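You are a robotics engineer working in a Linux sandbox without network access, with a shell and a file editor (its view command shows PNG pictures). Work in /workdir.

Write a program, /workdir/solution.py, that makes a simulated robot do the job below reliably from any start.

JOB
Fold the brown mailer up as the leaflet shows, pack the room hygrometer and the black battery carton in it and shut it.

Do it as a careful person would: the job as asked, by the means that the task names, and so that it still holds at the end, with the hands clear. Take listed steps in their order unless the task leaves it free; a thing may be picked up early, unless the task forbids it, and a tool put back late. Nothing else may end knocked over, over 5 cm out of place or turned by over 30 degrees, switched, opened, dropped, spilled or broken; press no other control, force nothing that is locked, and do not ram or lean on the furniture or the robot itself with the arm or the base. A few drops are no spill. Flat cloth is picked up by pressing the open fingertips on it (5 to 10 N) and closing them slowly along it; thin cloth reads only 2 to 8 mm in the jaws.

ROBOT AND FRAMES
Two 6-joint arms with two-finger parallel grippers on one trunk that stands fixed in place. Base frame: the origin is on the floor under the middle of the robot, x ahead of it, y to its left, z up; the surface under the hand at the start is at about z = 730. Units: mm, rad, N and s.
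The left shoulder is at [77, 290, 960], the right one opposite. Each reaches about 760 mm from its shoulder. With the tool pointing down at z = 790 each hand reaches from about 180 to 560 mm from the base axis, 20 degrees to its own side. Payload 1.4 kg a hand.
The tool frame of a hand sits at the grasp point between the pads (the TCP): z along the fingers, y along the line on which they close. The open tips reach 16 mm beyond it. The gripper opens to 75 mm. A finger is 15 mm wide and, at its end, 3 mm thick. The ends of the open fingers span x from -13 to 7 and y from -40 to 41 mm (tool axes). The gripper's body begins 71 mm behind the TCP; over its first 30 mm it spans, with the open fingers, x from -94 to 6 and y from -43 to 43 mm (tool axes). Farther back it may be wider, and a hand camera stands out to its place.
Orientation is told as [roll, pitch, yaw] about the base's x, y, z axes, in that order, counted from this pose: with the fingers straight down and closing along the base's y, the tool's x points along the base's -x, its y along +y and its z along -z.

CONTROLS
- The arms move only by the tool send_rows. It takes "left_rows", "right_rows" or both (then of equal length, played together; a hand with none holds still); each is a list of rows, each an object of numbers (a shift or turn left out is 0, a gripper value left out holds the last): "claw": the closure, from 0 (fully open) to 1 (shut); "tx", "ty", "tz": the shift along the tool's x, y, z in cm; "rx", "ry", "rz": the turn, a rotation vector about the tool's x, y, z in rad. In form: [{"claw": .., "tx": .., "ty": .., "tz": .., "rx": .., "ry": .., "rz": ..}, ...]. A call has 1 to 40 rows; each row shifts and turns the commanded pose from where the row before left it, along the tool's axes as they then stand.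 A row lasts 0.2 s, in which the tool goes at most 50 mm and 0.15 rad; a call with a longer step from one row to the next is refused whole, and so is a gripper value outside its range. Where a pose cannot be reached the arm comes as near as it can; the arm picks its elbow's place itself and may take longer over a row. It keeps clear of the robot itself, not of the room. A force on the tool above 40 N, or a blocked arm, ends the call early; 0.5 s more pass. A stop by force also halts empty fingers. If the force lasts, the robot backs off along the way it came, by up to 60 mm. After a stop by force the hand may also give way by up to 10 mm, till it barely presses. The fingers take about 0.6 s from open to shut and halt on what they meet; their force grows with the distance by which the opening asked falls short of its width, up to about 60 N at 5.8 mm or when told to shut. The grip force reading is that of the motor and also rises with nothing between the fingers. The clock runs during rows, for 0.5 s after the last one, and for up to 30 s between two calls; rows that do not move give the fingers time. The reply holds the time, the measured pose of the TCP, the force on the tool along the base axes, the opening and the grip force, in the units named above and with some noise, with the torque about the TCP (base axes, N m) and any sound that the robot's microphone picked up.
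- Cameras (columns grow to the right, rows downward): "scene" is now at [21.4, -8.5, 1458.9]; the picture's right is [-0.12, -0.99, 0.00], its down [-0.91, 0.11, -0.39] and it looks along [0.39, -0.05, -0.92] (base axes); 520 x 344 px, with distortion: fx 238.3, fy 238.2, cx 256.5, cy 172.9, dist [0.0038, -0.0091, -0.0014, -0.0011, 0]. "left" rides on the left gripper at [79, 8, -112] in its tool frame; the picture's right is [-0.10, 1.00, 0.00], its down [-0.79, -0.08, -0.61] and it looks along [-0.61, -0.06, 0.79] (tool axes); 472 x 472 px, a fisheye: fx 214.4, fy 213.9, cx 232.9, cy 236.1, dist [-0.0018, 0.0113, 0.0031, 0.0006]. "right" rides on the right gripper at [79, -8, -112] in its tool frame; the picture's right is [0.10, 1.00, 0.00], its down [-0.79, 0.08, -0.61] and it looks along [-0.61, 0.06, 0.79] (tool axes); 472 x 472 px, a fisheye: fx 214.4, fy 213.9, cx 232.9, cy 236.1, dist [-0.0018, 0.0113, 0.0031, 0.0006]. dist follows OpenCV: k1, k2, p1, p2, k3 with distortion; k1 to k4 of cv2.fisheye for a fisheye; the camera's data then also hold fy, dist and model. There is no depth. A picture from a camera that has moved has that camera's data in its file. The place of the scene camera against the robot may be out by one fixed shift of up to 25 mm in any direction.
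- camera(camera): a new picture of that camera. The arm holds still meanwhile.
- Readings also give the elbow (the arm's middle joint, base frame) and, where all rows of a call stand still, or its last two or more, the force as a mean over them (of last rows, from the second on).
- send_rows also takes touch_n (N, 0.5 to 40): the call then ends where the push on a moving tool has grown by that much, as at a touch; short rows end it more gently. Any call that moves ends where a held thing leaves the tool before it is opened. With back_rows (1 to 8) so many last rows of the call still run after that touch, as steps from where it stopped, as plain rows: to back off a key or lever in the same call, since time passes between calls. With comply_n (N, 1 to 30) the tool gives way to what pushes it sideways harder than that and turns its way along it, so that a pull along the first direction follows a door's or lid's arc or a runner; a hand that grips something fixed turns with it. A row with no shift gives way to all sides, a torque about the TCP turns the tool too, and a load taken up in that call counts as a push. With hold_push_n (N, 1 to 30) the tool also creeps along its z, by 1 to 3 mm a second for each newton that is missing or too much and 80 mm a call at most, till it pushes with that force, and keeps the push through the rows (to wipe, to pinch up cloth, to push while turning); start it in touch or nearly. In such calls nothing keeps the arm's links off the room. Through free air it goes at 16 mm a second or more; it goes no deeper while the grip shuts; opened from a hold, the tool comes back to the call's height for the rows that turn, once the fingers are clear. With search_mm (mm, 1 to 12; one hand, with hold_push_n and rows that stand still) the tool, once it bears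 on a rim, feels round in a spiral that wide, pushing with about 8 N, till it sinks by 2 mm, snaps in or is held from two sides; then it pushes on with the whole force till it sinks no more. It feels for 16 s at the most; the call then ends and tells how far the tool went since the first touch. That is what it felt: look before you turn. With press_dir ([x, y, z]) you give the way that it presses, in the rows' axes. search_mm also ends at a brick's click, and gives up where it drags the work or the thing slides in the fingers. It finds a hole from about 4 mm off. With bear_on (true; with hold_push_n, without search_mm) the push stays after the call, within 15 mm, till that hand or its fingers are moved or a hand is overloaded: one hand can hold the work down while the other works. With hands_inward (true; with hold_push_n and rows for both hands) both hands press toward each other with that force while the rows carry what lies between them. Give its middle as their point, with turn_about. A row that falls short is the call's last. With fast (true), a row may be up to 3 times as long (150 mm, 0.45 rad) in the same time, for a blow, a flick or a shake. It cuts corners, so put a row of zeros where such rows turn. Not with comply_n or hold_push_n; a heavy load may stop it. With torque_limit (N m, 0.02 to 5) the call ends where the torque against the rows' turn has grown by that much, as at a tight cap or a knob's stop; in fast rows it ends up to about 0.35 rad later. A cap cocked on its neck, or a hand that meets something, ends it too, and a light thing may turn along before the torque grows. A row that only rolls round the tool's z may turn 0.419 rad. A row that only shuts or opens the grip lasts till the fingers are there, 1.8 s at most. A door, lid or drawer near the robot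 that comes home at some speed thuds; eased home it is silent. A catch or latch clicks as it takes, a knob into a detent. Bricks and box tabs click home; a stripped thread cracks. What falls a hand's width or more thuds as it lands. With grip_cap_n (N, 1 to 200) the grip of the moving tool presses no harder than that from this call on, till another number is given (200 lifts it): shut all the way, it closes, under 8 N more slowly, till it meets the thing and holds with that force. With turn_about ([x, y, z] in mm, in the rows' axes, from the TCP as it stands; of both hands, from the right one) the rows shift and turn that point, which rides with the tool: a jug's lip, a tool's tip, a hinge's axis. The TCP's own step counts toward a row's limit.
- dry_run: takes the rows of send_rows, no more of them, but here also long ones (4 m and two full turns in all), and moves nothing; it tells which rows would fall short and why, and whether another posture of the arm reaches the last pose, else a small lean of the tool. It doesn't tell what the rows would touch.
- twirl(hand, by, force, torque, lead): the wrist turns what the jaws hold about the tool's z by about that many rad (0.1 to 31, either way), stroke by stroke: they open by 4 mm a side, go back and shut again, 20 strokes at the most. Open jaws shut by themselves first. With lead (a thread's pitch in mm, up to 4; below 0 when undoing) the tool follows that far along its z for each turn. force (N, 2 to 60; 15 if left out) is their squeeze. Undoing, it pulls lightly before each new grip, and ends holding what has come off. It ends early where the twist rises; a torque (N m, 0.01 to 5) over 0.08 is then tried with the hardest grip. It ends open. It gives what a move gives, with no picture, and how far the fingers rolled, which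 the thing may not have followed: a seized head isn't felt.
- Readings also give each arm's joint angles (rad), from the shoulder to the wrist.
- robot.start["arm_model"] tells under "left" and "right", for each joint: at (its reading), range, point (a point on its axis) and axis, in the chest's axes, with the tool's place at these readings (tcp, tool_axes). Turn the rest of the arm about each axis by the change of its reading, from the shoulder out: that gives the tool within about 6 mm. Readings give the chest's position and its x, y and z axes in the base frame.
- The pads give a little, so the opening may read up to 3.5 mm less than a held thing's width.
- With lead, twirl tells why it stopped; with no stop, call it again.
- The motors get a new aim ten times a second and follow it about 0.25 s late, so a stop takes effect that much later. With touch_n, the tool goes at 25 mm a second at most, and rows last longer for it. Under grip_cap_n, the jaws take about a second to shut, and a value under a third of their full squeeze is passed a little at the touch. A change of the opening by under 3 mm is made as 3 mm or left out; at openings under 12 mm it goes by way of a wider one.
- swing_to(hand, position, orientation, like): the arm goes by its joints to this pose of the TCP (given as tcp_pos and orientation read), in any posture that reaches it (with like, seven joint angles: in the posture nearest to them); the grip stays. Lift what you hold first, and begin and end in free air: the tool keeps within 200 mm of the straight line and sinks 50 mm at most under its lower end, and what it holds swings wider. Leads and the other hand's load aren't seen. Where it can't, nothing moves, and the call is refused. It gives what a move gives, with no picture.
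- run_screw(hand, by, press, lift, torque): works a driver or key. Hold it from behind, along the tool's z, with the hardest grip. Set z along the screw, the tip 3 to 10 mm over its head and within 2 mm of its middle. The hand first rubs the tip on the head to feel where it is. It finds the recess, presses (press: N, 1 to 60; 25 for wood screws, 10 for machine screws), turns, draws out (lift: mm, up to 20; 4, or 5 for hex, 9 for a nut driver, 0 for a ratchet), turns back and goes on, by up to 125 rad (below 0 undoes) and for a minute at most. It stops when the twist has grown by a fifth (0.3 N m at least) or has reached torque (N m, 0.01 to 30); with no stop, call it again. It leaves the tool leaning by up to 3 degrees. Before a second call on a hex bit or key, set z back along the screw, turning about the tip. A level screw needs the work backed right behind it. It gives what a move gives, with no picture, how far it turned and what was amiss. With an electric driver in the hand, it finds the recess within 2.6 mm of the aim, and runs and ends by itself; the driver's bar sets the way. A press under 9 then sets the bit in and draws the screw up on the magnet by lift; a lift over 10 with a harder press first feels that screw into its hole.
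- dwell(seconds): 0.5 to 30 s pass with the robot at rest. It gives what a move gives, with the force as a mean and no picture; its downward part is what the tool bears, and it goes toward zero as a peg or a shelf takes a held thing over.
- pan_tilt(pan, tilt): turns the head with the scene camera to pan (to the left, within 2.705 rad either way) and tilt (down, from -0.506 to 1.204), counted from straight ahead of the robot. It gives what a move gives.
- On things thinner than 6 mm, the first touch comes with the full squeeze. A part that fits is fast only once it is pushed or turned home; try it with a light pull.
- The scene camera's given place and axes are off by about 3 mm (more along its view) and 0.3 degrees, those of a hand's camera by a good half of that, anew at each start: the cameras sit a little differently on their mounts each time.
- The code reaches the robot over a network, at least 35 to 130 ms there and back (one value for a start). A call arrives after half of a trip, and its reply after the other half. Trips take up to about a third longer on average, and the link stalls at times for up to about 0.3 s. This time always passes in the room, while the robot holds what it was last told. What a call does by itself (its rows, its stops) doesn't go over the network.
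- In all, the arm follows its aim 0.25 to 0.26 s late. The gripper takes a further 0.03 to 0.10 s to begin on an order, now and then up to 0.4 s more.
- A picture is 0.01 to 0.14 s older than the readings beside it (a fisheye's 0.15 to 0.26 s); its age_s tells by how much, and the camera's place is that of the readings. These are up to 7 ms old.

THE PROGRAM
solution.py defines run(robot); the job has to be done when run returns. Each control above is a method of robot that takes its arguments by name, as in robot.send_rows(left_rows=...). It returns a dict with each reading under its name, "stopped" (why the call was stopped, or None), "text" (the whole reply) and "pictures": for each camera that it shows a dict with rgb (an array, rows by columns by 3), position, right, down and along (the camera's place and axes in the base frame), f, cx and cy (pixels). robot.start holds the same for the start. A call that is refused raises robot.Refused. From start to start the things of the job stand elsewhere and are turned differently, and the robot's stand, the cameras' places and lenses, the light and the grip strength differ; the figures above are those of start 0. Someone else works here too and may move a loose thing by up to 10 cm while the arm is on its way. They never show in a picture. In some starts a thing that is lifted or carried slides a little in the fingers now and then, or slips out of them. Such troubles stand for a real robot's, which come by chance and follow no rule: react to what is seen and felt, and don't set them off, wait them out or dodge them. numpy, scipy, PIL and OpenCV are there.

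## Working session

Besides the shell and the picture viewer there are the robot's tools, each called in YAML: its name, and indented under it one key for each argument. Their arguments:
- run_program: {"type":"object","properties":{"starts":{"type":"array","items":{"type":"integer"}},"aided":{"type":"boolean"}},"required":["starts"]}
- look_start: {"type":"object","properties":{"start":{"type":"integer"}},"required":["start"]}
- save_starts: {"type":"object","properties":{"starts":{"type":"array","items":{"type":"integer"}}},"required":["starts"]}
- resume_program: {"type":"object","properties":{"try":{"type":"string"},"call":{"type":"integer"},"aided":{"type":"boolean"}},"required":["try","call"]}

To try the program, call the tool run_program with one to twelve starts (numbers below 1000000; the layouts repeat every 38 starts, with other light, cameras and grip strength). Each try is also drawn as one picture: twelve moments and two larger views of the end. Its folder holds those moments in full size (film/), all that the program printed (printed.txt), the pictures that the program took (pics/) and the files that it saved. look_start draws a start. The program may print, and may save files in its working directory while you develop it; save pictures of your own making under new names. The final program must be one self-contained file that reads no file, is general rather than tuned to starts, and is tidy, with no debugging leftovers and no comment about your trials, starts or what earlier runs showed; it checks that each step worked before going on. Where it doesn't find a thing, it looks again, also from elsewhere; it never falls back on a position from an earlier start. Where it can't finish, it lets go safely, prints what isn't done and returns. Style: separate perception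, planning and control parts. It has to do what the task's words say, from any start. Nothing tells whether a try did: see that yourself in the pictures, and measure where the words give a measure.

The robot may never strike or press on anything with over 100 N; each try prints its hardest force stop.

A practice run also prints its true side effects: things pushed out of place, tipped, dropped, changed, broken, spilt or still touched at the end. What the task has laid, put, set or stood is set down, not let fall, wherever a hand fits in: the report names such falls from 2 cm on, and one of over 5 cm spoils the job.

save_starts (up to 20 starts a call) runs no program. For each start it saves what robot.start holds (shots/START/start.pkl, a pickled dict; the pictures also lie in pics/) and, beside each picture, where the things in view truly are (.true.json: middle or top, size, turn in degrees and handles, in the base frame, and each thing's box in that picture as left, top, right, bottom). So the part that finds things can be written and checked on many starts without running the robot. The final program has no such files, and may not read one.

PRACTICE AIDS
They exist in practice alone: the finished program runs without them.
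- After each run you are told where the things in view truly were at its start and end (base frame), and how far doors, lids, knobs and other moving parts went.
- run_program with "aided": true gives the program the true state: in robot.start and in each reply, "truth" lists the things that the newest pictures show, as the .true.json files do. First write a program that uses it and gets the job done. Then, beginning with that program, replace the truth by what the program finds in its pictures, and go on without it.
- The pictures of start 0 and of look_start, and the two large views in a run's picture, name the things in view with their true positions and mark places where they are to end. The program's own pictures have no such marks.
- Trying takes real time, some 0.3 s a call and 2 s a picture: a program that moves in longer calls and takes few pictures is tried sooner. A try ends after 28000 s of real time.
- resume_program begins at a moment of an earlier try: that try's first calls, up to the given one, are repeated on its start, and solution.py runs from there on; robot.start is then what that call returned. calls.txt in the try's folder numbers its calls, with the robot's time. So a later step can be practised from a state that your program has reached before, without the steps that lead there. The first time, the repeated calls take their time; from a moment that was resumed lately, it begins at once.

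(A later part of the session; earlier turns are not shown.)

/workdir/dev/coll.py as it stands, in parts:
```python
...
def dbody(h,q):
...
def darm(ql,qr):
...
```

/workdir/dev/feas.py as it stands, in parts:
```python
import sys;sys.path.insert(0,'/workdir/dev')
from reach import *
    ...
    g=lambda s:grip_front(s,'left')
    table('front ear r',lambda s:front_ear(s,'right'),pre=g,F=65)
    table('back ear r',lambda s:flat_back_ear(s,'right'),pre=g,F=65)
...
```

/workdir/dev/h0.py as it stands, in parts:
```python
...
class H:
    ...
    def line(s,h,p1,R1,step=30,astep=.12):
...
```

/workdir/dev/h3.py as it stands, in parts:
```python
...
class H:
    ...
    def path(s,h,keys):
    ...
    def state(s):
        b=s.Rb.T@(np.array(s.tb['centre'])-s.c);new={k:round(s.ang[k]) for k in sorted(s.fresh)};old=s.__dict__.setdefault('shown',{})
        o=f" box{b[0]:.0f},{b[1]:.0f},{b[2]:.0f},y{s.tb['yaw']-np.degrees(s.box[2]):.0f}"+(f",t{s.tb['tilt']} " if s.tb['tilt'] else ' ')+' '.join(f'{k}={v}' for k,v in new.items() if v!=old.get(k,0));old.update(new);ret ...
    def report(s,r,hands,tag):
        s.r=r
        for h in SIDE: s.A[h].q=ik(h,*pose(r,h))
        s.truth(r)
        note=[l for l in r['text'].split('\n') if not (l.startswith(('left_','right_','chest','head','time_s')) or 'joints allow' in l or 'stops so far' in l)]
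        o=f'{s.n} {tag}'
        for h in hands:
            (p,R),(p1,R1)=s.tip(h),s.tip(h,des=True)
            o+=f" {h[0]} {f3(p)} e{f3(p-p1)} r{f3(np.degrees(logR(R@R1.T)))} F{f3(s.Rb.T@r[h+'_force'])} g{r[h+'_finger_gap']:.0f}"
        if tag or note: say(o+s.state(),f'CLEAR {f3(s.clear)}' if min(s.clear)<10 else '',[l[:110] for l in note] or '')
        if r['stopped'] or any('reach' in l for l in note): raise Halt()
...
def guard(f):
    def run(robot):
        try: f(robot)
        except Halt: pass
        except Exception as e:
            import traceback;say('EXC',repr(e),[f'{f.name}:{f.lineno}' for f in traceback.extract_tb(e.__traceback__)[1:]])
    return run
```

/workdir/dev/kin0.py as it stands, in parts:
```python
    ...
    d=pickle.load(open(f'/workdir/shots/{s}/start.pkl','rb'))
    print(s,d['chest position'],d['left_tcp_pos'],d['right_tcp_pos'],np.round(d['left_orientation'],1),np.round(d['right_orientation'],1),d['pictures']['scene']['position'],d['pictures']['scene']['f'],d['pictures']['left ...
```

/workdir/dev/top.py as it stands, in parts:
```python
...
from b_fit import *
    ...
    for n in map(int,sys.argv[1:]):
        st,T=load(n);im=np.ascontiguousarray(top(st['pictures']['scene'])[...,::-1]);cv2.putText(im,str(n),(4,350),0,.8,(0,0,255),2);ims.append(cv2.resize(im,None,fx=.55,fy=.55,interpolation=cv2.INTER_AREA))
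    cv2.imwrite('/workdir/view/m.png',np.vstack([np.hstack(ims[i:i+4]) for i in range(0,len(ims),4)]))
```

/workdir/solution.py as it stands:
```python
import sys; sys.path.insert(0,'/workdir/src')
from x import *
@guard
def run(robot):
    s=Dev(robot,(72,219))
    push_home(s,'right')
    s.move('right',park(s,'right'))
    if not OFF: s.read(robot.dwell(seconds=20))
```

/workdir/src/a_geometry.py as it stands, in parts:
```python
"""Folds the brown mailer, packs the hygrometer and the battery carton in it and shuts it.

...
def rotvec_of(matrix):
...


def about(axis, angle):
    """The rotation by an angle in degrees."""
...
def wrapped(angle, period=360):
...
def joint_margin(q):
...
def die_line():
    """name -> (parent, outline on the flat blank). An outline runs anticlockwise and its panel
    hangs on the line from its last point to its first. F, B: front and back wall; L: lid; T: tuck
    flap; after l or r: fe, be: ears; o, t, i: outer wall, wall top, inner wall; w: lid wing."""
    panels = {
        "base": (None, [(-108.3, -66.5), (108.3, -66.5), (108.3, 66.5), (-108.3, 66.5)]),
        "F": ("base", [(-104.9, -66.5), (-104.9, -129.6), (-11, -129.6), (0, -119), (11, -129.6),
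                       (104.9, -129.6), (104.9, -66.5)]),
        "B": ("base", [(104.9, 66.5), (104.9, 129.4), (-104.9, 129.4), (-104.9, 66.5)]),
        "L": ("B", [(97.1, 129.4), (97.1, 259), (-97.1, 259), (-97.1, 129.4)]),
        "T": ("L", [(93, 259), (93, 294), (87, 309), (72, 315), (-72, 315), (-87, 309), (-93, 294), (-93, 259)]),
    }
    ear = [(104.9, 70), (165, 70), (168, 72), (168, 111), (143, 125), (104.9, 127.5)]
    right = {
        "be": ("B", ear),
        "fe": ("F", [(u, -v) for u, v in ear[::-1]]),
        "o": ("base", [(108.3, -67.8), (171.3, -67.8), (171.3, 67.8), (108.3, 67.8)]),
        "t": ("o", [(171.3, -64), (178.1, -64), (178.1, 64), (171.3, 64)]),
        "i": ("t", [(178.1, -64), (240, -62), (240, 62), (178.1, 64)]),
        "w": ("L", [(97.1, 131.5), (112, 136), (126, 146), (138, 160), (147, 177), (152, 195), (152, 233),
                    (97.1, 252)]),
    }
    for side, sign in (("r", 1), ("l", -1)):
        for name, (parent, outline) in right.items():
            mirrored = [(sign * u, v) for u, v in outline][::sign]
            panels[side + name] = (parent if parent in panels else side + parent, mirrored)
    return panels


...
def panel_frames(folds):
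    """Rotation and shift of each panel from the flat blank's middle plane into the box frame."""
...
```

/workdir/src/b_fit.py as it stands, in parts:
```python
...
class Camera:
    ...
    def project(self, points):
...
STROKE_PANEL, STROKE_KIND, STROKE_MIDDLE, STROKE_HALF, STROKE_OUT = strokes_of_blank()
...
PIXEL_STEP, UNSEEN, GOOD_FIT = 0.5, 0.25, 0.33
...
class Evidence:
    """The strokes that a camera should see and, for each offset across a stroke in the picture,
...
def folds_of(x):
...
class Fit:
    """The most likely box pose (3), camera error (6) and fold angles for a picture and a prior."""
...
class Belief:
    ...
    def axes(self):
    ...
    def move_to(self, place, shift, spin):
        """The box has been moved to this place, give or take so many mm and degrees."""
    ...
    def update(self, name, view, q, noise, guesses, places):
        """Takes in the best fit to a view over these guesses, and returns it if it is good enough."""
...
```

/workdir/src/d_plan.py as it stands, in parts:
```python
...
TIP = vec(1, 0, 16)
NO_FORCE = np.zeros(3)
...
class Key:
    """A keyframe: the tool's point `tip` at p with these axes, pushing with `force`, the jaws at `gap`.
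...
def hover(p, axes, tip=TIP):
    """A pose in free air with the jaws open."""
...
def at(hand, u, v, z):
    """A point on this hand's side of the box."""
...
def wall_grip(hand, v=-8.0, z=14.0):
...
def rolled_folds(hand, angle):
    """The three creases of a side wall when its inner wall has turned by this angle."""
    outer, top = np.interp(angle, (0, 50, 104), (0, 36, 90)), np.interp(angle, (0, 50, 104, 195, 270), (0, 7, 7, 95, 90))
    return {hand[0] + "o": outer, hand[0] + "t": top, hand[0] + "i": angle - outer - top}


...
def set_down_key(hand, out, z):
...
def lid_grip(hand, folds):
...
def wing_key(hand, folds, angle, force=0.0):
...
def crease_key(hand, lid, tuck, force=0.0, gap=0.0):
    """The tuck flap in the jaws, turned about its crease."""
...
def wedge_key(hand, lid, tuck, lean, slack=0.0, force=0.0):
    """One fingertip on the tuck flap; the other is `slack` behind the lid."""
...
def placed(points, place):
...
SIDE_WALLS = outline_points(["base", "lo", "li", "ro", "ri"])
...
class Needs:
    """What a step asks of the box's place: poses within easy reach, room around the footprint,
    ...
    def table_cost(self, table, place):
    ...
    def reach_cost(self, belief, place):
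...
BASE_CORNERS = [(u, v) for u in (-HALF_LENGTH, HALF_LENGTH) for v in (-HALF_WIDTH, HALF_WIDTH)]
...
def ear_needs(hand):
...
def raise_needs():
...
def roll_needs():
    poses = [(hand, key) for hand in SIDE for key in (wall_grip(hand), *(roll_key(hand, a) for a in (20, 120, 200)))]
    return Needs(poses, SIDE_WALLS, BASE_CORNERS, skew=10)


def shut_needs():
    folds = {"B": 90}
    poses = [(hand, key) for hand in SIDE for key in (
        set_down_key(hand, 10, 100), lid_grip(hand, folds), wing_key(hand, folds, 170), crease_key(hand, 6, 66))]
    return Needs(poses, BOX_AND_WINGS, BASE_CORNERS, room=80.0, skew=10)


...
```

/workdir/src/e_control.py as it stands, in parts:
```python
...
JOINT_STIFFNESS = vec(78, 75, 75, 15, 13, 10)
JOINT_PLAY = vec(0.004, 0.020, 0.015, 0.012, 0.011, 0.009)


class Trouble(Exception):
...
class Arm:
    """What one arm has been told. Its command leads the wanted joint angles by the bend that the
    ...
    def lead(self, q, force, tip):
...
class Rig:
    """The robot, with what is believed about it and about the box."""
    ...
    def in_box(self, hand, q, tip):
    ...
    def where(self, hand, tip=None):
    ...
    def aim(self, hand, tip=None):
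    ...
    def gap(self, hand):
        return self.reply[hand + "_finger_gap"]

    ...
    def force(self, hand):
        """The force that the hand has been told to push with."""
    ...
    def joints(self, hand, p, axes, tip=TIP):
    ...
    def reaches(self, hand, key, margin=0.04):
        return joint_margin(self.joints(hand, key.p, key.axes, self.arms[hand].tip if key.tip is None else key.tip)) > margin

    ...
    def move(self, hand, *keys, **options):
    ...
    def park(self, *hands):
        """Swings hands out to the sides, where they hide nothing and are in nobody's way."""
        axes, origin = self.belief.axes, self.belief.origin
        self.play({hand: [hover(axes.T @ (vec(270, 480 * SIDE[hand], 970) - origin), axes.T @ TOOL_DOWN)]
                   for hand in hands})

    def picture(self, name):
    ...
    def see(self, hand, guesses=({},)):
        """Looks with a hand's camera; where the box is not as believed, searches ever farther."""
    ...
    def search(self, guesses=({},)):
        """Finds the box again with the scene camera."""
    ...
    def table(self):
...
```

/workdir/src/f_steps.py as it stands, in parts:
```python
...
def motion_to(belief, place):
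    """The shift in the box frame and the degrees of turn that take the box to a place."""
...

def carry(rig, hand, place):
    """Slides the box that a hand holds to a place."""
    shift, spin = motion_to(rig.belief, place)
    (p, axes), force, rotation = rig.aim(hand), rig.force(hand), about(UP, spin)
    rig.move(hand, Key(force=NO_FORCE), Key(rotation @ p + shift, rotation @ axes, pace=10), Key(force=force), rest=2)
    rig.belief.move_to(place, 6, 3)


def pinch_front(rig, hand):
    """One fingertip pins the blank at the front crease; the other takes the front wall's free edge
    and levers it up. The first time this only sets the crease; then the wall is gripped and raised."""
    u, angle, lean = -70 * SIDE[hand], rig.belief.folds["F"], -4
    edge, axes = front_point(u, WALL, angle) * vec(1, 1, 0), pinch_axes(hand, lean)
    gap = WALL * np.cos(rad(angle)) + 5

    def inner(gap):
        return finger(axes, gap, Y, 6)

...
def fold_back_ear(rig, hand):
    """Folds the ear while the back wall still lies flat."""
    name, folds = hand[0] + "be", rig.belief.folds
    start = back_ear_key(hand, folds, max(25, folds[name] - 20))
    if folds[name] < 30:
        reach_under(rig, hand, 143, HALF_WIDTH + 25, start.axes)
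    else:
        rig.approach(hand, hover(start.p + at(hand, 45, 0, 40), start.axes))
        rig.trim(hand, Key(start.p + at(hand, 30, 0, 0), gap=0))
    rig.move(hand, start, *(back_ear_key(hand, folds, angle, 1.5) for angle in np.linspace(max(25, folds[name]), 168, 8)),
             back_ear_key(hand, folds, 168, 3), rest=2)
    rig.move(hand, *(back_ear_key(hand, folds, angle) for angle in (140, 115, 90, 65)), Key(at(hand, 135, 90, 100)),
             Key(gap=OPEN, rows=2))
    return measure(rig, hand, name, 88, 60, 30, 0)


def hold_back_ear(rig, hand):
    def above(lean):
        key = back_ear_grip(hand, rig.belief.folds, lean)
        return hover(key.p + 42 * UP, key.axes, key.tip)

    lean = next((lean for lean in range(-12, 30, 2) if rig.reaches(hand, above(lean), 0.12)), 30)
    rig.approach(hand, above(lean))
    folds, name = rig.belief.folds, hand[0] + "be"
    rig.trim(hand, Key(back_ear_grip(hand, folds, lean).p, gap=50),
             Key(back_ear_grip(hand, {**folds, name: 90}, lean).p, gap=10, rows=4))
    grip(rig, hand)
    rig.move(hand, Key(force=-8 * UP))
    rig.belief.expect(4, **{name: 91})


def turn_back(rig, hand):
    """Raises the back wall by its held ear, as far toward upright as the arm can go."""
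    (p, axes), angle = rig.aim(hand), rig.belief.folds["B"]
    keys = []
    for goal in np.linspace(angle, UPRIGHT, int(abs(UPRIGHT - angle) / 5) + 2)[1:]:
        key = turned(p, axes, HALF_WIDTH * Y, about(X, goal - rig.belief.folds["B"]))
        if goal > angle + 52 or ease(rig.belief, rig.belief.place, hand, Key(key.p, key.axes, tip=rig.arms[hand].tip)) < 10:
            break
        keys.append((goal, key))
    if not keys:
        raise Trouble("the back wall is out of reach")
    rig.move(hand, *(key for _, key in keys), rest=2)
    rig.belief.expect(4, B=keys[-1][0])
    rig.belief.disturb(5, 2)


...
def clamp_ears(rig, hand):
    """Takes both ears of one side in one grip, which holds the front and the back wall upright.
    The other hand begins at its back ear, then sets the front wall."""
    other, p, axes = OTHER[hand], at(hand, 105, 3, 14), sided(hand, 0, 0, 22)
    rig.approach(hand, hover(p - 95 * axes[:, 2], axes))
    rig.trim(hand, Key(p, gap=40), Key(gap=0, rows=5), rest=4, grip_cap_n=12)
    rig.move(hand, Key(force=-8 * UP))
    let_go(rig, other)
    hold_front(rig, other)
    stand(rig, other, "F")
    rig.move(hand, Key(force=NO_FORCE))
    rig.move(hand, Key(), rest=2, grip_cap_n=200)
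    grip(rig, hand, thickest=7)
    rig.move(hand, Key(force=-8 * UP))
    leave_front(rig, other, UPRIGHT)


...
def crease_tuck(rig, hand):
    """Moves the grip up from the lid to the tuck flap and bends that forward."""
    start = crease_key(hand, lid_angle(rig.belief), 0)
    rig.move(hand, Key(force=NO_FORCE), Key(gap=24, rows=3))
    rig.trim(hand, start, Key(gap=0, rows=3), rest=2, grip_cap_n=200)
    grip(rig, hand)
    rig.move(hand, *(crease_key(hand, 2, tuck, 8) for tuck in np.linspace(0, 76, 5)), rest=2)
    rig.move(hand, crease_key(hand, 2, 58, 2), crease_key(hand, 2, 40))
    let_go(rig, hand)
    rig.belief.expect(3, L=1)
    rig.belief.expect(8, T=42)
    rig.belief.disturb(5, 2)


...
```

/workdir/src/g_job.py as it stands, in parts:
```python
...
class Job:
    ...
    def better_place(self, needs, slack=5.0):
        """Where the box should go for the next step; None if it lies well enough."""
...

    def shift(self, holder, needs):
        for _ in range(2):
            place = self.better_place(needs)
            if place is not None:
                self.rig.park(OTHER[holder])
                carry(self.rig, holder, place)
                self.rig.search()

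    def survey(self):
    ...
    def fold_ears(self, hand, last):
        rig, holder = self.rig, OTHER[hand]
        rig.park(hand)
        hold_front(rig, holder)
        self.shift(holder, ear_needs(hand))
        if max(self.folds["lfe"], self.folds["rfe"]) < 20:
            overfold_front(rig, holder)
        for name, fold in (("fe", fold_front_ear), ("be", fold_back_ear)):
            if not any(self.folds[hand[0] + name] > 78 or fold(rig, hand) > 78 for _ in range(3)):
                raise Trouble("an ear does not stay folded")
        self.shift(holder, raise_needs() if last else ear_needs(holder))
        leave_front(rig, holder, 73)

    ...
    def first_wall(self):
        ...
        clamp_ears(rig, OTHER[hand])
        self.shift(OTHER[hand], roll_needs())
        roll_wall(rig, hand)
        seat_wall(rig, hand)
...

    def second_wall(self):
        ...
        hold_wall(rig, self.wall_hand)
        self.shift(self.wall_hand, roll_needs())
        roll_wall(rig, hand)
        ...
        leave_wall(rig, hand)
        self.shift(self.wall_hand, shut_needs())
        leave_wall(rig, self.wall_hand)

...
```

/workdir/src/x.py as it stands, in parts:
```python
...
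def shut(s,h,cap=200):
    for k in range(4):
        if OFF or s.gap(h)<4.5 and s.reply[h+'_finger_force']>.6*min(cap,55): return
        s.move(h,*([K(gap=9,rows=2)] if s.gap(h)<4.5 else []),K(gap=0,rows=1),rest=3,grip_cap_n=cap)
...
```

```bash
cd /workdir; rm src/x.py; cat > src/dev.py <<'E'
"""development hooks: logging against the truth, marks, offline check"""
import os,sys,glob,pickle,traceback,time
from g_job import *
import g_job,f_steps,e_control,b_fit
sys.path.insert(0,'/workdir/dev');import coll
OFF=bool(os.environ.get('OFF'))
K=Key
np.set_printoptions(precision=1,suppress=True,linewidth=200)
SHORT={'front wall':'F','back wall':'B','lid':'L','tuck flap':'T'}
for a,b in (('left','l'),('right','r')):
    SHORT.update({a+' front ear':b+'fe',a+' back ear':b+'be',a+' outer wall':b+'o',a+' wall top':b+'t',a+' inner wall':b+'i',a+' lid wing':b+'w'})
KNOWN='time_s,left_tcp_pos,left_orientation,left_force,left_mean force,left_wrist_torque,left_finger_gap,left_finger_force,left_joint angles,left_elbow,chest position,chest axes'.split(',')+['head pan, tilt']
def f3(v): return ','.join(str(int(round(x))) for x in v)
def say(*a): print(*a) if OFF else print(*a,file=open('log.txt','a'))
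def site():
    fr=[f for f in traceback.extract_stack() if os.path.basename(f.filename) in('f_steps.py','g_job.py','solution.py','x.py')]
    return f'{fr[-1].name[:11]}:{fr[-1].lineno}' if fr else ''
def draw(view,x,scale=2):
    folds=folds_of(x);ev=Evidence(view,x,folds,2);cam=view.placed(x);R,t=panel_frames(folds)
    im=cv2.resize(view.rgb[...,::-1],None,fx=scale,fy=scale,interpolation=cv2.INTER_CUBIC)
    for i,f,rr in zip(ev.strokes,ev.flat,ev.likeness):
        uv=(cam.project(np.array([f-STROKE_HALF[i]*.4,f+STROKE_HALF[i]*.4])@R[STROKE_PANEL[i]].T+t[STROKE_PANEL[i]])+.5)*scale-.5;v=rr[3:6].max()
        cv2.line(im,*(tuple(np.round(a*16).astype(int)) for a in uv),(255,0,0) if v==UNSEEN else (0,200,0) if v>.4 else (0,0,255),1,cv2.LINE_AA,4)
    return im
def hand_points(gap):
    P=[];L=[]
    for z in (-71,-86,-101,-130,-160):
        for a in np.arange(16)*np.pi/8:
            c,n=np.cos(a),np.sin(a);m=max(abs(c),abs(n))**(.6 if z>-110 else 0);P.append((-44+(50 if z>-110 else 38)*c/m,(43 if z>-110 else 38)*n/m,z));L.append('body')
    for x in np.linspace(-85,0,5):
        for y in (-25,0,25): P.append((x,y,-71));L.append('body')
    for t in np.linspace(0,1,7): P.append((-10+t*95,0,-150+t*30));L.append('cam')
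    for d in np.array(np.meshgrid(*[(-13,13)]*3)).reshape(3,-1).T: P.append(vec(88,0,-120)+d);L.append('cam')
    for z in (16,0,-20,-32,-45,-58):
        for x in np.linspace(6,max(-5+(z-16)*1.0,-85),5):
            for sg in(-1,1):
                for th in (0,min(3+.23*(16-z),44-gap/2) ): P.append((x,sg*(gap/2+th),z));L.append('fin')
    return np.array(P,float),np.array(L)
OUT={n:np.array(PANELS[n][1],np.float32) for n in NAMES}
def clearance(p,R,gap,folds,fingers):
    P,L=hand_points(gap)
    if not fingers: P,L=P[L!='fin'],L[L!='fin']
    W=p+P@R.T;T,S=panel_frames(folds);best=(W[:,2].min(),L[W[:,2].argmin()],'table')
    for k,n in enumerate(NAMES):
        loc=(W-S[k])@T[k]
        for i in np.flatnonzero(np.abs(loc[:,2])<12):
            d=np.hypot(max(0,-cv2.pointPolygonTest(OUT[n],(float(loc[i,0]),float(loc[i,1])),True)),loc[i,2])-1.4
            if d<best[0]: best=(d,L[i],n)
    return best
class Proxy:
    """counts calls and keeps the truth"""
    def __init__(s,robot,rig): s.robot,s.rig,s.start,s.Refused=robot,rig,robot.start,getattr(robot,'Refused',Exception)
    def __getattr__(s,name):
        def call(**kw):
            s.rig.n+=1;r=getattr(s.robot,name)(**kw);s.rig.truth(r);return r
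        return call
FITS=[]
_init=Fit.__init__
def _spy(self,view,*a): _init(self,view,*a);FITS.append((self,view))
Fit.__init__=_spy
class Dev(Rig):
    def __init__(s,robot):
        s.n=0;s.ang={};s.things={};s.shown={};s.tb=None;s.at='';s.hands=[];s.clear=vec(99,99,99);s.truth(robot.start);Rig.__init__(s,Proxy(robot,s))
    def truth(s,r):
        got=r.get('truth') or []
        for t in got:
            s.things[t['name']]=t
            if t['name']=='brown mailer': s.tb=t
            elif 'now' in t and t['name'].startswith('brown'): s.ang[SHORT[t['name'][13:]]]=t['now']
        names={SHORT.get(t['name'][13:]):t for t in got if 'now' in t}
        for e,w in (('fe','F'),('be','B')):
            for k in ('l'+e,'r'+e):
                if w not in names and k in names and abs(names[k]['now']-90)<12 and 'axis' in names[k]: s.ang[w]=round(deg(np.arctan2(abs(names[k]['axis'][2]),np.hypot(*names[k]['axis'][:2]))),1)
    def state(s):
        if not s.tb: return ''
        b=s.belief.axes.T@(np.array(s.tb['centre'])-s.belief.origin);new={k:round(v) for k,v in s.ang.items()}
        o=f" box{f3(b)},y{wrapped(s.tb['yaw']-deg(s.belief.mean[2])):.0f}"+(f",t{s.tb['tilt']} " if s.tb['tilt'] else ' ')+' '.join(f'{k}={v}' for k,v in sorted(new.items()) if abs(v-s.shown.get(k,0))>1)
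        s.shown.update({k:v for k,v in new.items() if abs(v-s.shown.get(k,0))>1})
        for name,t in s.things.items():
            if not name.startswith(('brown','goal')) and 'centre' in t:
                c=np.array([*t['centre'],t.get('yaw',0)],float);old=s.shown.setdefault(name,c)
                if norm(c[:3]-old[:3])>4 or abs(wrapped(c[3]-old[3]))>4:
                    s.shown[name]=c;o+=f" [{name[-6:]} {f3(s.belief.axes.T@(c[:3]-s.belief.origin))},y{wrapped(c[3]-s.belief.place[2]):.0f}"+(f",t{t['tilt']}]" if t.get('tilt') else ']')
        return o
    def play(s,keys,**kw):
        s.clear=vec(999,999,999);s.pan=(99,'','');lead=Arm.lead;swing=any(k[-1].swing for k in keys.values())
        def spy(arm,*a):
            o=lead(arm,*a);qc={h:A.loaded+A.drift*JOINT_PLAY for h,A in s.arms.items()}
            s.clear=np.minimum(s.clear,[coll.dbody(arm.hand,qc[arm.hand]),coll.darm(qc['left'],qc['right']),100*joint_margin(qc[arm.hand])])
            if OFF and os.environ.get('PC'): s.pan=min(s.pan,clearance(*s.in_box(arm.hand,a[0],np.zeros(3)),arm.gap,s.belief.folds,swing))
            return o
        Arm.lead=spy
        try: Rig.play(s,keys,**kw)
        finally: Arm.lead=lead
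    def send(s,rows,options):
        if OFF:
            s.n+=1;s.clicks+=1
            for h,A in s.arms.items(): A.q=A.wanted;s.reply[h+'_finger_gap']=max(A.gap,3)
            if min(s.clear*vec(1,1,2))<float(os.environ.get('CL',5)): say(site(),'clear',f3(s.clear),*(f3(s.where(h)[0]) for h in rows))
            if s.pan[0]<float(os.environ.get('PC',6)): say(site(),'PANEL',round(s.pan[0]),*s.pan[1:],*(f3(s.where(h)[0]) for h in rows))
            return
        s.hands=list(rows);s.at=site();return Rig.send(s,rows,options)
    def read(s,r):
        Rig.read(s,r);o=f'{s.n} {s.at}'
        note=[l[:70] for l in r['text'].split('\n') if not (l.split(':')[0].replace('right','left') in KNOWN or 'joints allow' in l or 'stops so far' in l)]
        for h in s.hands:
            (p,R),(p1,R1)=s.where(h),s.aim(h);a=deg(rotvec_of(R@R1.T))
            o+=f" {h[0]} {f3(p)} e{f3(p-p1)}"+(f" r{f3(a)}" if norm(a)>3 else '')+f" F{f3(s.belief.axes.T@r[h+'_force'])} g{r[h+'_finger_gap']:.0f}"+(f"/{r[h+'_finger_force']:.0f}" if r[h+'_finger_force']>2 else '')
        say(o+s.state(),f'CLEAR {f3(s.clear)}' if min(s.clear)<3 else '',note or '')
    def picture(s,name):
        if OFF: return s.robot.start['pictures'][name]
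        picture=Rig.picture(s,name)
        pickle.dump(dict(name=name,pic=picture,at=site(),reply={k:v for k,v in s.reply.items() if k!='pictures'},belief=s.belief,arms=s.arms,ang=s.ang,tb=s.tb,things=s.things),open(f'pic{s.n:03d}{name[0]}.pkl','wb'));return picture
    def look(s,name,guesses=({},),picture=None,places=None):
        if OFF:
            if places: s.belief.mean[:3]=*s.tb['centre'][:2],rad(s.tb['yaw'])
            return True
        sd=np.sqrt(np.diag(s.belief.covariance))[s.belief.FOLD];FITS.clear();t=time.process_time();ok=Rig.look(s,name,guesses,picture,places);f=s.belief.folds
        fit,view=max(FITS,key=lambda p:p[0].score())
        say(f"{s.n} LOOK {name[0]} q{fit.quality:.2f}{'' if ok else ' BAD'} c{fit.cost:.0f} n{len(fit.found)}"+(f" s{f3([p[0].score() for p in FITS[:5]])}" if len(FITS)>1 else '')+(f" tip {f3(s.where(name)[0])}" if name in SIDE else f' at {f3(s.belief.place)}')+s.state(),*(f'{k}~{f[k]:.0f}({s.ang.get(k,0):.0f})' for k,d in zip(FOLDS,sd) if d>4.5 or abs(f[k]-s.ang.get(k,f[k]))>4))
        cv2.imwrite(f'fit{s.n:03d}{name[0]}.jpg',draw(view,fit.x))
        return ok
def mark(job,tag):
    rig=job.rig
    if OFF: return say('==',tag,f3(rig.belief.place)) if os.environ.get('V') else None
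    robot,reply=rig.robot,rig.reply;rig.robot=None;rig.reply={k:v for k,v in reply.items() if k!='pictures'}
    pickle.dump(job,open(f'state{rig.n}.pkl','wb'));rig.robot,rig.reply=robot,reply;say('== mark',rig.n,tag,f3(rig.belief.place),f"t{reply['time_s']:.0f}")
JOB=[]
def load(robot,run,n,start=None):
    job=pickle.load(open(glob.glob(f'/workdir/runs/{run:03d}_start{"*" if start is None else start}/state{n}.pkl')[0],'rb'));job.rig.robot=Proxy(robot,job.rig);JOB[:]=[job];return job
def new(robot):
    job=Job(Dev(robot));JOB[:]=[job];return job
def marked(f,name):
    def g(*a,**k):
        mark(JOB[0],name);return f(*a,**k)
    g.__name__=name;return g
Job.STAGES=[(marked(f,f.__name__),t) for f,t in Job.STAGES]
for name in 'pinch_front clamp_ears roll_wall seat_wall crease_tuck close_lid fold_wing put_in'.split(): setattr(g_job,name,marked(getattr(g_job,name),'  '+name))
_spot=f_steps.spot_item
def spot(rig,name,item,near=None,floor=0.0):
    t=rig.things.get(item.name)
    if OFF: return .8,vec(*t['centre'][:2],t['yaw'])
    score,p=_spot(rig,name,item,near,floor)
    say(f"{rig.n} SPOT {name[0]} {item.name[-6:]} s{score:.2f} {f3(p)}",f"off {f3(p[:2]-t['centre'][:2])},y{wrapped(p[2]-t['yaw'],180):.0f}" if t else '');return score,p
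f_steps.spot_item=g_job.spot_item=spot
_best=Needs.best_place
def best(self,table,belief):
    cost,place=_best(self,table,belief)
    if not OFF or os.environ.get('V') or cost>25: say(f'   {site()} place {f3(place)} cost {self.table_cost(table,place):.0f}+{self.reach_cost(belief,place):.0f} here {f3(belief.place)} {self.table_cost(table,belief.place):.0f}+{self.reach_cost(belief,belief.place):.0f} edge {table.edge:.0f}')
    return cost,place
Needs.best_place=best
def guard(f):
    def run(robot):
        try: f(robot);say('END',JOB[0].rig.n,' '.join(f'{k}={v:.0f}' for k,v in JOB[0].rig.ang.items()))
        except Exception as e: say('EXC',repr(e)[:200],[f'{f.name}:{f.lineno}' for f in traceback.extract_tb(e.__traceback__)[1:] if 'dev.py' not in f.filename])
    return run
E
cat > dev/off.py <<'E'
import os,sys;os.environ['OFF']='1';sys.path.insert(0,'/workdir/src')
from dev import *
from top import load as shot
class Fake:
    Refused=KeyError
    def __init__(s,n):
        s.start,T=shot(n);s.start['truth']=list(T.values())
        for f in sorted(glob.glob(f'/workdir/runs/*_start*/pic003s.pkl')):
            if int(f.split('_start')[1].split('/')[0])%38==n: s.start['pictures']['scene']=pickle.load(open(f,'rb'))['pic']
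    def pan_tilt(s,**k): return {}
f_steps.grip=g_job.grip=lambda *a,**k:None
Dev.torque=lambda s,h:np.zeros(3)
_pick=f_steps.pick
def pick(rig,item,spot):
    g=Dev.gap;Dev.gap=lambda s,h:53
    try: return _pick(rig,item,spot)
    finally: Dev.gap=g
g_job.pick=pick
_seat=g_job.seat_wall
for n in map(int,sys.argv[1:]):
    say('#',n);t=time.time()
    guard(lambda r:new(r).run())(Fake(n))
E
V=1 PC=5 python3 dev/off.py 24 2>&1 | cut -c1-200
```

```text
# 24
== survey 0,0,0
== raise_front 359,28,-87
   raise_front:45 place 370,0,-85 cost 35+0 here 359,28,-87 60+0 edge 208
   raise_front:45 place 380,60,-100 cost 43+0 here 359,28,-87 45+30 edge 208
   better_plac:20 place 370,0,-85 cost 35+0 here 359,28,-87 60+0 edge 208
   better_plac:20 place 370,0,-85 cost 35+0 here 370,0,-85 35+0 edge 208
==   pinch_front 370,0,-85
   better_plac:20 place 370,0,-85 cost 35+0 here 370,0,-85 35+0 edge 208
==   pinch_front 370,0,-85
== first_ears 370,0,-85
   better_plac:20 place 320,20,-90 cost 7+1 here 370,0,-85 35+0 edge 208
   better_plac:20 place 320,20,-90 cost 7+1 here 320,20,-90 7+1 edge 205
   better_plac:20 place 320,20,-90 cost 7+1 here 320,20,-90 7+1 edge 205
   better_plac:20 place 320,20,-90 cost 7+1 here 320,20,-90 7+1 edge 205
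== second_ears 320,20,-90
   better_plac:20 place 320,20,-90 cost 7+1 here 320,20,-90 7+1 edge 205
   better_plac:20 place 320,20,-90 cost 7+1 here 320,20,-90 7+1 edge 205
   better_plac:20 place 320,20,-90 cost 7+0 here 320,20,-90 7+0 edge 205
   better_plac:20 place 320,20,-90 cost 7+0 here 320,20,-90 7+0 edge 205
== first_wall 320,20,-90
hold_back_e:202 PANEL -1 body lw -105,50,47
hold_back_e:205 PANEL -1 body lw -105,50,47
turn_back:220 PANEL 3 body lw -105,24,26
==   clamp_ears 320,20,-90
clamp_ears:242 clear 0,77,80 105,3,14
clamp_ears:243 clear -8,91,79 105,3,14
let_go:24 PANEL -1 body L -101,-8,88
clamp_ears:250 clear -8,69,79 105,3,14
   better_plac:20 place 350,20,-90 cost 0+0 here 320,20,-90 0+44 edge 205
carry:72 PANEL -1 body L 105,33,14
   better_plac:20 place 350,20,-90 cost 0+0 here 350,20,-90 0+0 edge 208
==   roll_wall 350,20,-90
==   seat_wall 350,20,-90
== second_wall 350,20,-90
   better_plac:20 place 350,20,-90 cost 0+0 here 350,20,-90 0+0 edge 208
   better_plac:20 place 350,20,-90 cost 0+0 here 350,20,-90 0+0 edge 208
==   roll_wall 350,20,-90
==   seat_wall 350,20,-90
   better_plac:20 place 310,0,-95 cost 0+0 here 350,20,-90 7+0 edge 208
carry:72 clear -19,473,69 -85,-39,14
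   better_plac:20 place 310,0,-95 cost 0+0 here 310,0,-95 0+0 edge 187
leave_wall:294 clear 3,455,73 -104,-8,110
== pack_hygrometer 310,0,-95
==   put_in 310,0,-95
== pack_carton 310,0,-95
pack:108 PANEL -1 fin lw -475,-82,240 482,2,240
==   put_in 310,0,-95
== fold_wings 310,0,-95
fold_wings:127 PANEL -1 body T -475,-82,240 482,2,240
==   fold_wing 310,0,-95
==   fold_wing 310,0,-95
==   crease_tuck 310,0,-95
== shut 310,0,-95
wedge_tuck:408 PANEL 0 body T 0,-3,179
wedge_tuck:408 PANEL -1 body T 0,0,171
wedge_tuck:408 PANEL 0 body T 0,5,163
wedge_tuck:410 PANEL 0 body T 0,5,163
==   close_lid 310,0,-95
close_lid:418 clear -3,379,58 0,-49,73
close_lid:418 clear -12,384,55 0,-50,59
close_lid:421 clear -16,345,54 0,-23,90
close_lid:424 clear -5,358,85 0,-27,66
END 207 lt=0 lo=0 li=0 lfe=-0 lbe=0 rfe=-0 rt=0 ro=0 ri=0 rbe=0 F=0 B=-0
```

```bash
cd /workdir; python3 - <<'E'
import re
def sub(p,*pairs):
    s=open(p).read()
    for a,b in zip(pairs[::2],pairs[1::2]):
        assert a in s,(p,a)
        s=s.replace(a,b)
    open(p,'w').write(s)
open('/workdir/dev/ed.py','w').write('''def sub(p,*pairs):
    p='/workdir/src/'+p;s=open(p).read()
    for a,b in zip(pairs[::2],pairs[1::2]):
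        assert s.count(a)==1,(p,a,s.count(a))
        s=s.replace(a,b)
    open(p,'w').write(s)
''')
sub('src/e_control.py','''        axes, origin = self.belief.axes, self.belief.origin
        self.play({hand: [hover(axes.T @ (vec(270, 480 * SIDE[hand], 970) - origin), axes.T @ TOOL_DOWN)]
                   for hand in hands})
''','''        box, keys = self.belief.axes, {}
        for hand in hands:
            p, axes = self.aim(hand, TIP)
            aside = Key(at(hand, 250, min(p[1], -10), max(p[2], 110)), axes, tip=TIP)
            near_lid = self.belief.folds["B"] > 30 and abs(p[0]) < 250 and self.reaches(hand, aside)
            keys[hand] = [aside] * near_lid + [hover(box.T @ (PARKED[hand] - self.belief.origin), box.T @ TOOL_DOWN)]
        self.play(keys)
''','''JOINT_PLAY = vec(0.004, 0.020, 0.015, 0.012, 0.011, 0.009)
''','''JOINT_PLAY = vec(0.004, 0.020, 0.015, 0.012, 0.011, 0.009)
PARKED = {hand: vec(270, 480 * side, 970) for hand, side in SIDE.items()}
''',"return joint_margin(self.joints(hand, key.p, key.axes, self.arms[hand].tip if key.tip is None else key.tip)) > margin",
'''tip = self.arms[hand].tip if key.tip is None else key.tip
        return bool(joint_margin(self.joints(hand, key.p, key.axes, tip)) > margin)''',
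'near_lid = self.belief.folds["B"] > 30 and abs(p[0]) < 250 and self.reaches(hand, aside)\n            keys[hand] = [aside] * near_lid + [hover(box.T @ (PARKED[hand] - self.belief.origin), box.T @ TOOL_DOWN)]',
'''keys[hand] = [hover(box.T @ (PARKED[hand] - self.belief.origin), box.T @ TOOL_DOWN)]
            if self.belief.folds["B"] > 30 and abs(p[0]) < 250 and self.reaches(hand, aside):
                keys[hand].insert(0, aside)''')
sub('src/f_steps.py','''def carry(rig, hand, place):
    """Slides the box that a hand holds to a place."""
    shift, spin = motion_to(rig.belief, place)
    (p, axes), force, rotation = rig.aim(hand), rig.force(hand), about(UP, spin)
    rig.move(hand, Key(force=NO_FORCE), Key(rotation @ p + shift, rotation @ axes, pace=10), Key(force=force), rest=2)
    rig.belief.move_to(place, 6, 3)
''','''def carry(rig, hands, place):
    """Slides the box that these hands hold to a place."""
    (shift, spin), keys = motion_to(rig.belief, place), {}
    shares = np.linspace(0, 1, int(max(norm(shift) / 10, abs(spin) / 3)) + 2)[1:]
    for hand in hands:
        p, axes = rig.aim(hand)
        way = [Key(about(UP, spin * t) @ p + shift * t, about(UP, spin * t) @ axes, rows=1) for t in shares]
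        keys[hand] = [Key(force=NO_FORCE, rows=2), *way, Key(force=rig.force(hand), rows=2)]
    rig.play(keys, rest=2)
    rig.belief.move_to(place, 6, 3)
    rig.see(hands[0])
''','''    lean = next((lean for lean in range(-12, 30, 2) if rig.reaches(hand, above(lean), 0.12)), 30)
''','''    leans = max(-12, rig.belief.folds["B"] - 55) + np.arange(0, 30, 2)
    lean = next((lean for lean in leans if rig.reaches(hand, above(lean), 0.12)), leans[-1])
''',"if goal > angle + 52 or","if goal > angle + 50 or")
sub('src/g_job.py','''    def shift(self, holder, needs):
        for _ in range(2):
            place = self.better_place(needs)
            if place is not None:
                self.rig.park(OTHER[holder])
                carry(self.rig, holder, place)
                self.rig.search()
''','''    def shift(self, needs, *holders):
        for _ in range(3):
            place = self.better_place(needs)
            if place is None:
                return
            if len(holders) == 1:
                self.rig.park(OTHER[holders[0]])
            carry(self.rig, holders, place)
''',"self.shift(holder, ear_needs(hand))","self.shift(ear_needs(hand), holder)",
"self.shift(holder, raise_needs() if last else ear_needs(holder))","self.shift(raise_needs() if last else ear_needs(holder), holder)",
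'''            hold_back_ear(rig, hand)
            let_go''','''            hold_back_ear(rig, hand)
            self.shift(roll_needs(), hand, OTHER[hand])
            let_go''',"        self.shift(OTHER[hand], roll_needs())\n","",
"self.shift(self.wall_hand, roll_needs())","self.shift(roll_needs(), self.wall_hand)",
"self.shift(self.wall_hand, shut_needs())","self.shift(shut_needs(), self.wall_hand)")
sub('src/d_plan.py','''        set_down_key(hand, 10, 100), lid_grip(hand, folds), wing_key(hand, folds, 170), crease_key(hand, 6, 66))]
''','''        wall_grip(hand), set_down_key(hand, 10, 100), lid_grip(hand, folds), wing_key(hand, folds, 170))]
    poses += [("right", crease_key("right", 2, 76)), ("right", wedge_key("right", 75, 120, 49))]
''','''    return Needs(poses, SIDE_WALLS, BASE_CORNERS, skew=10)''','''    return Needs(poses, np.r_[SIDE_WALLS, [(-90, 220), (90, 220)]], BASE_CORNERS, skew=10)''')
E
V=1 PC=10 python3 dev/off.py 24 2>&1 | cut -c1-200 | grep -v better_plac
```

```text
# 24
== survey 0,0,0
== raise_front 359,28,-87
   raise_front:46 place 370,0,-85 cost 35+0 here 359,28,-87 60+0 edge 208
   raise_front:46 place 380,60,-100 cost 43+0 here 359,28,-87 45+30 edge 208
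==   pinch_front 370,0,-85
==   pinch_front 370,0,-85
== first_ears 370,0,-85
== second_ears 320,20,-90
== first_wall 320,20,-90
hold_back_e:208 PANEL 9 body lw -105,50,47
hold_back_e:211 PANEL 9 body lw -105,50,47
carry:76 PANEL -1 body L -105,80,47 105,79,47
==   clamp_ears 350,20,-90
clamp_ears:248 PANEL 10 body rw 105,3,14
clamp_ears:249 PANEL 10 body rw 105,3,14
clamp_ears:253 PANEL 10 body rw 105,3,14
clamp_ears:254 PANEL 10 body rw 105,3,14
clamp_ears:256 PANEL 10 body rw 105,3,14
==   roll_wall 350,20,-90
reach_under:165 PANEL 10 body rw 107,3,14
reach_under:167 PANEL 10 body rw 105,3,14
roll_wall:265 PANEL 10 body rw 104,3,14
roll_wall:269 PANEL 10 body rw 105,3,14
==   seat_wall 350,20,-90
let_go:24 PANEL 10 body rw 105,-34,107
== second_wall 350,20,-90
==   roll_wall 350,20,-90
==   seat_wall 350,20,-90
== pack_hygrometer 350,20,-90
==   put_in 350,20,-90
== pack_carton 350,20,-90
==   put_in 350,20,-90
== fold_wings 350,20,-90
==   fold_wing 350,20,-90
==   fold_wing 350,20,-90
==   crease_tuck 350,20,-90
== shut 350,20,-90
wedge_tuck:414 PANEL 8 body T 0,-5,188
wedge_tuck:414 PANEL 0 body T 0,-3,179
wedge_tuck:414 PANEL -1 body T 0,0,171
wedge_tuck:414 PANEL 0 body T 0,5,163
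wedge_tuck:416 PANEL 0 body T 0,5,163
==   close_lid 350,20,-90
END 204 lt=0 lo=0 li=0 lfe=-0 lbe=0 rfe=-0 rt=0 ro=0 ri=0 rbe=0 F=0 B=-0
```

```bash
cd /workdir; cat > dev/full.py <<'E'
import sys; sys.path.insert(0,'/workdir/src')
from dev import *
@guard
def run(robot):
    new(robot).run()
E
cp dev/full.py solution.py
```

```text
(no output)
```

run_program:
  starts: [24,33]
  aided: true

```text
start 24: the program ran to its end; ended at 215 s after 121 calls; force stops 0; side effects: none; picture: runs/074_start24/film.png
truly, at the start (base frame, mm): brown mailer middle [359.0, 28.0, 731.0], turned -87.0 degrees; room hygrometer middle [452.0, 359.0, 740.0], turned 58.0 degrees; brown mailer inside top [363.0, 28.0, 733.0], turned -87.0 degrees; black battery carton middle [382.0, -278.0, 738.0], turned 76.0 degrees; brown mailer left wall top middle [348.0, 202.0, 731.0], turned to 0.0 degrees (shut 90.0, open 0.0); brown mailer left outer wall middle [351.0, 167.0, 731.0], turned to 0.0 degrees (shut 90.0, open 0.0); brown mailer left inner wall middle [346.0, 236.0, 731.0], turned to 0.0 degrees (shut 90.0, open 0.0); brown mailer left front ear middle [254.0, 156.0, 731.0], turned to -0.0 degrees (shut 90.0, open 0.0); brown mailer left back ear middle [447.0, 168.0, 731.0], turned to 0.0 degrees (shut 90.0, open 0.0); brown mailer right front ear middle [270.0, -113.0, 731.0], turned to -0.0 degrees (shut 90.0, open 0.0); brown mailer right wall top middle [369.0, -147.0, 731.0], turned to 0.0 degrees (shut 90.0, open 0.0); brown mailer right outer wall middle [367.0, -112.0, 731.0], turned to 0.0 degrees (shut 90.0, open 0.0); brown mailer right inner wall middle [371.0, -181.0, 731.0], turned to 0.0 degrees (shut 90.0, open 0.0); brown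 mailer right back ear middle [463.0, -101.0, 731.0], turned to 0.0 degrees (shut 90.0, open 0.0); brown mailer front wall middle [261.0, 22.0, 731.0], turned to 0.0 degrees (shut 90.0, open 0.0); brown mailer back wall middle [457.0, 34.0, 731.0], turned to -0.0 degrees (shut 90.0, open 0.0)
truly, at the end (base frame, mm): brown mailer middle [401.0, 14.0, 732.0], turned -90.0 degrees; room hygrometer middle [452.0, 359.0, 740.0], turned 58.0 degrees; brown mailer inside top [405.0, 14.0, 733.0], turned -90.0 degrees; black battery carton middle [382.0, -278.0, 738.0], turned 76.0 degrees; brown mailer right back ear middle [498.0, -96.0, 761.0], turned to 81.4 degrees (shut 90.0, open 0.0); brown mailer right outer wall middle [402.0, -126.0, 732.0], turned to 0.8 degrees (shut 90.0, open 0.0); brown mailer right wall top middle [402.0, -161.0, 732.0], turned to 0.0 degrees (shut 90.0, open 0.0); brown mailer right front ear middle [358.0, -91.0, 767.0], turned to 91.1 degrees (shut 90.0, open 0.0); brown mailer back wall middle [500.0, 14.0, 732.0], turned to -0.0 degrees (shut 90.0, open 0.0); brown mailer right lid wing middle [598.0, -107.0, 732.0], turned to 1.4 degrees (shut 90.0, open 0.0); brown mailer right inner wall middle [402.0, -196.0, 733.0], turned to -0.0 degrees (shut 90.0, open 0.0); brown mailer lid middle [596.0, 14.0, 732.0], turned to 0.0 degrees (shut 90.0, open 0.0); brown mailer front wall middle [329.0, 13.0, 762.0], turned to 78.3 degrees (shut 90.0, open 0.0); brown mailer left back ear middle [498.0, 120.0, 761.0], turned to 87.3 degrees (shut 90.0, open 0.0); brown mailer tuck flap middle [689.0, 14.0, 732.0], turned to 0.0 degrees (shut 90.0, open 0.0); brown mailer left front ear middle [358.0, 118.0, 767.0], turned to 91.4 degrees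 (shut 90.0, open 0.0)
truly, parts that move: brown mailer left wall top turns from 90 (shut) to 0 (open) degrees: 0 at the start, 0 to 3.8 on the way, 1.2 at the end; brown mailer left outer wall turns from 90 (shut) to 0 (open) degrees: 0 at the start, 0 to 2.2 on the way, 0.4 at the end; brown mailer left inner wall turns from 90 (shut) to 0 (open) degrees: 0 at the start, 0 to 0 on the way, 0 at the end; brown mailer left front ear turns from 90 (shut) to 0 (open) degrees: -0 at the start, -9.1 to 172 on the way, 91.4 at the end; brown mailer left back ear turns from 90 (shut) to 0 (open) degrees: 0 at the start, 0 to 167.2 on the way, 87.3 at the end; brown mailer right front ear turns from 90 (shut) to 0 (open) degrees: -0 at the start, -9.1 to 171.8 on the way, 91.1 at the end; brown mailer right wall top turns from 90 (shut) to 0 (open) degrees: 0 at the start, 0 to 0.1 on the way, 0 at the end; brown mailer right outer wall turns from 90 (shut) to 0 (open) degrees: 0 at the start, 0 to 8.2 on the way, 0.8 at the end

start 33: the program ran to its end; ended at 522 s after 259 calls; force stops 0; side effects: pk box lid is still touched; pk box flap is still touched; picture: runs/074_start33/film.png
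truly, at the start (base frame, mm): brown mailer middle [316.0, 45.0, 731.0], turned -85.0 degrees; room hygrometer middle [335.0, 432.0, 740.0], turned -175.0 degrees; brown mailer inside top [320.0, 45.0, 733.0], turned -85.0 degrees; black battery carton middle [345.0, -243.0, 738.0], turned -122.0 degrees; brown mailer left wall top middle [299.0, 219.0, 731.0], turned to 0.0 degrees (shut 90.0, open 0.0); brown mailer left outer wall middle [303.0, 184.0, 731.0], turned to 0.0 degrees (shut 90.0, open 0.0); brown mailer left inner wall middle [296.0, 253.0, 731.0], turned to 0.0 degrees (shut 90.0, open 0.0); brown mailer right front ear middle [233.0, -98.0, 731.0], turned to -0.0 degrees (shut 90.0, open 0.0); brown mailer left back ear middle [400.0, 188.0, 731.0], turned to 0.0 degrees (shut 90.0, open 0.0); brown mailer right outer wall middle [329.0, -94.0, 731.0], turned to 0.0 degrees (shut 90.0, open 0.0); brown mailer front wall middle [219.0, 36.0, 731.0], turned to 0.0 degrees (shut 90.0, open 0.0); brown mailer right wall top middle [333.0, -129.0, 731.0], turned to 0.0 degrees (shut 90.0, open 0.0); brown mailer left front ear middle [207.0, 170.0, 731.0], turned to -0.0 degrees (shut 90.0, open 0.0); brown mailer right inner wall middle [336.0, -163.0, 731.0], turned to 0.0 degrees (shut 90.0, open 0.0); brown mailer right back ear middle [425.0, -80.0, 731.0], turned to 0.0 degrees (shut 90.0, open 0.0); brown mailer left lid wing middle [500.0, 184.0, 731.0], turned to 0.0 degrees (shut 90.0, open 0.0)
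truly, at the end (base frame, mm): brown mailer middle [377.0, 39.0, 732.0], turned -89.0 degrees; room hygrometer middle [369.0, 96.0, 743.0], turned 2.0 degrees; brown mailer inside top [381.0, 39.0, 733.0], turned -89.0 degrees; black battery carton middle [371.0, -7.0, 742.0], turned 2.0 degrees; brown mailer right lid wing middle [421.0, -56.0, 861.0], turned to 93.3 degrees (shut 90.0, open 0.0); brown mailer tuck flap middle [444.0, 39.0, 952.0], turned to 0.3 degrees (shut 90.0, open 0.0); brown mailer lid middle [444.0, 39.0, 859.0], turned to 0.6 degrees (shut 90.0, open 0.0); brown mailer left lid wing middle [420.0, 132.0, 861.0], turned to 100.7 degrees (shut 90.0, open 0.0); brown mailer right wall top middle [378.0, -66.0, 795.0], turned to 80.6 degrees (shut 90.0, open 0.0); brown mailer right inner wall middle [377.0, -63.0, 765.0], turned to 98.7 degrees (shut 90.0, open 0.0); brown mailer right outer wall middle [378.0, -70.0, 763.0], turned to 89.6 degrees (shut 90.0, open 0.0); brown mailer left wall top middle [376.0, 144.0, 795.0], turned to 81.5 degrees (shut 90.0, open 0.0); brown mailer back wall middle [443.0, 39.0, 763.0], turned to 89.3 degrees (shut 90.0, open 0.0); brown mailer left outer wall middle [376.0, 147.0, 763.0], turned to 89.6 degrees (shut 90.0, open 0.0); brown mailer left inner wall middle [376.0, 140.0, 764.0], turned to 97.8 degrees (shut 90.0, open 0.0); brown mailer front wall middle [310.0, 38.0, 763.0], turned to 89.4 degrees (shut 90.0, open 0.0)
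truly, parts that move: brown mailer left wall top turns from 90 (shut) to 0 (open) degrees: 0 at the start, 0 to 98.4 on the way, 81.5 at the end; brown mailer left outer wall turns from 90 (shut) to 0 (open) degrees: 0 at the start, 0 to 90.4 on the way, 89.6 at the end; brown mailer left inner wall turns from 90 (shut) to 0 (open) degrees: 0 at the start, 0 to 104.6 on the way, 97.8 at the end; brown mailer right front ear turns from 90 (shut) to 0 (open) degrees: -0 at the start, -6.6 to 172 on the way, 89.6 at the end; brown mailer left back ear turns from 90 (shut) to 0 (open) degrees: 0 at the start, 0 to 161 on the way, 89.6 at the end; brown mailer right outer wall turns from 90 (shut) to 0 (open) degrees: 0 at the start, 0 to 90.4 on the way, 89.6 at the end; brown mailer front wall turns from 90 (shut) to 0 (open) degrees: 0 at the start, 0 to 140.3 on the way, 89.4 at the end; brown mailer right wall top turns from 90 (shut) to 0 (open) degrees: 0 at the start, 0 to 99.3 on the way, 80.6 at the end
```

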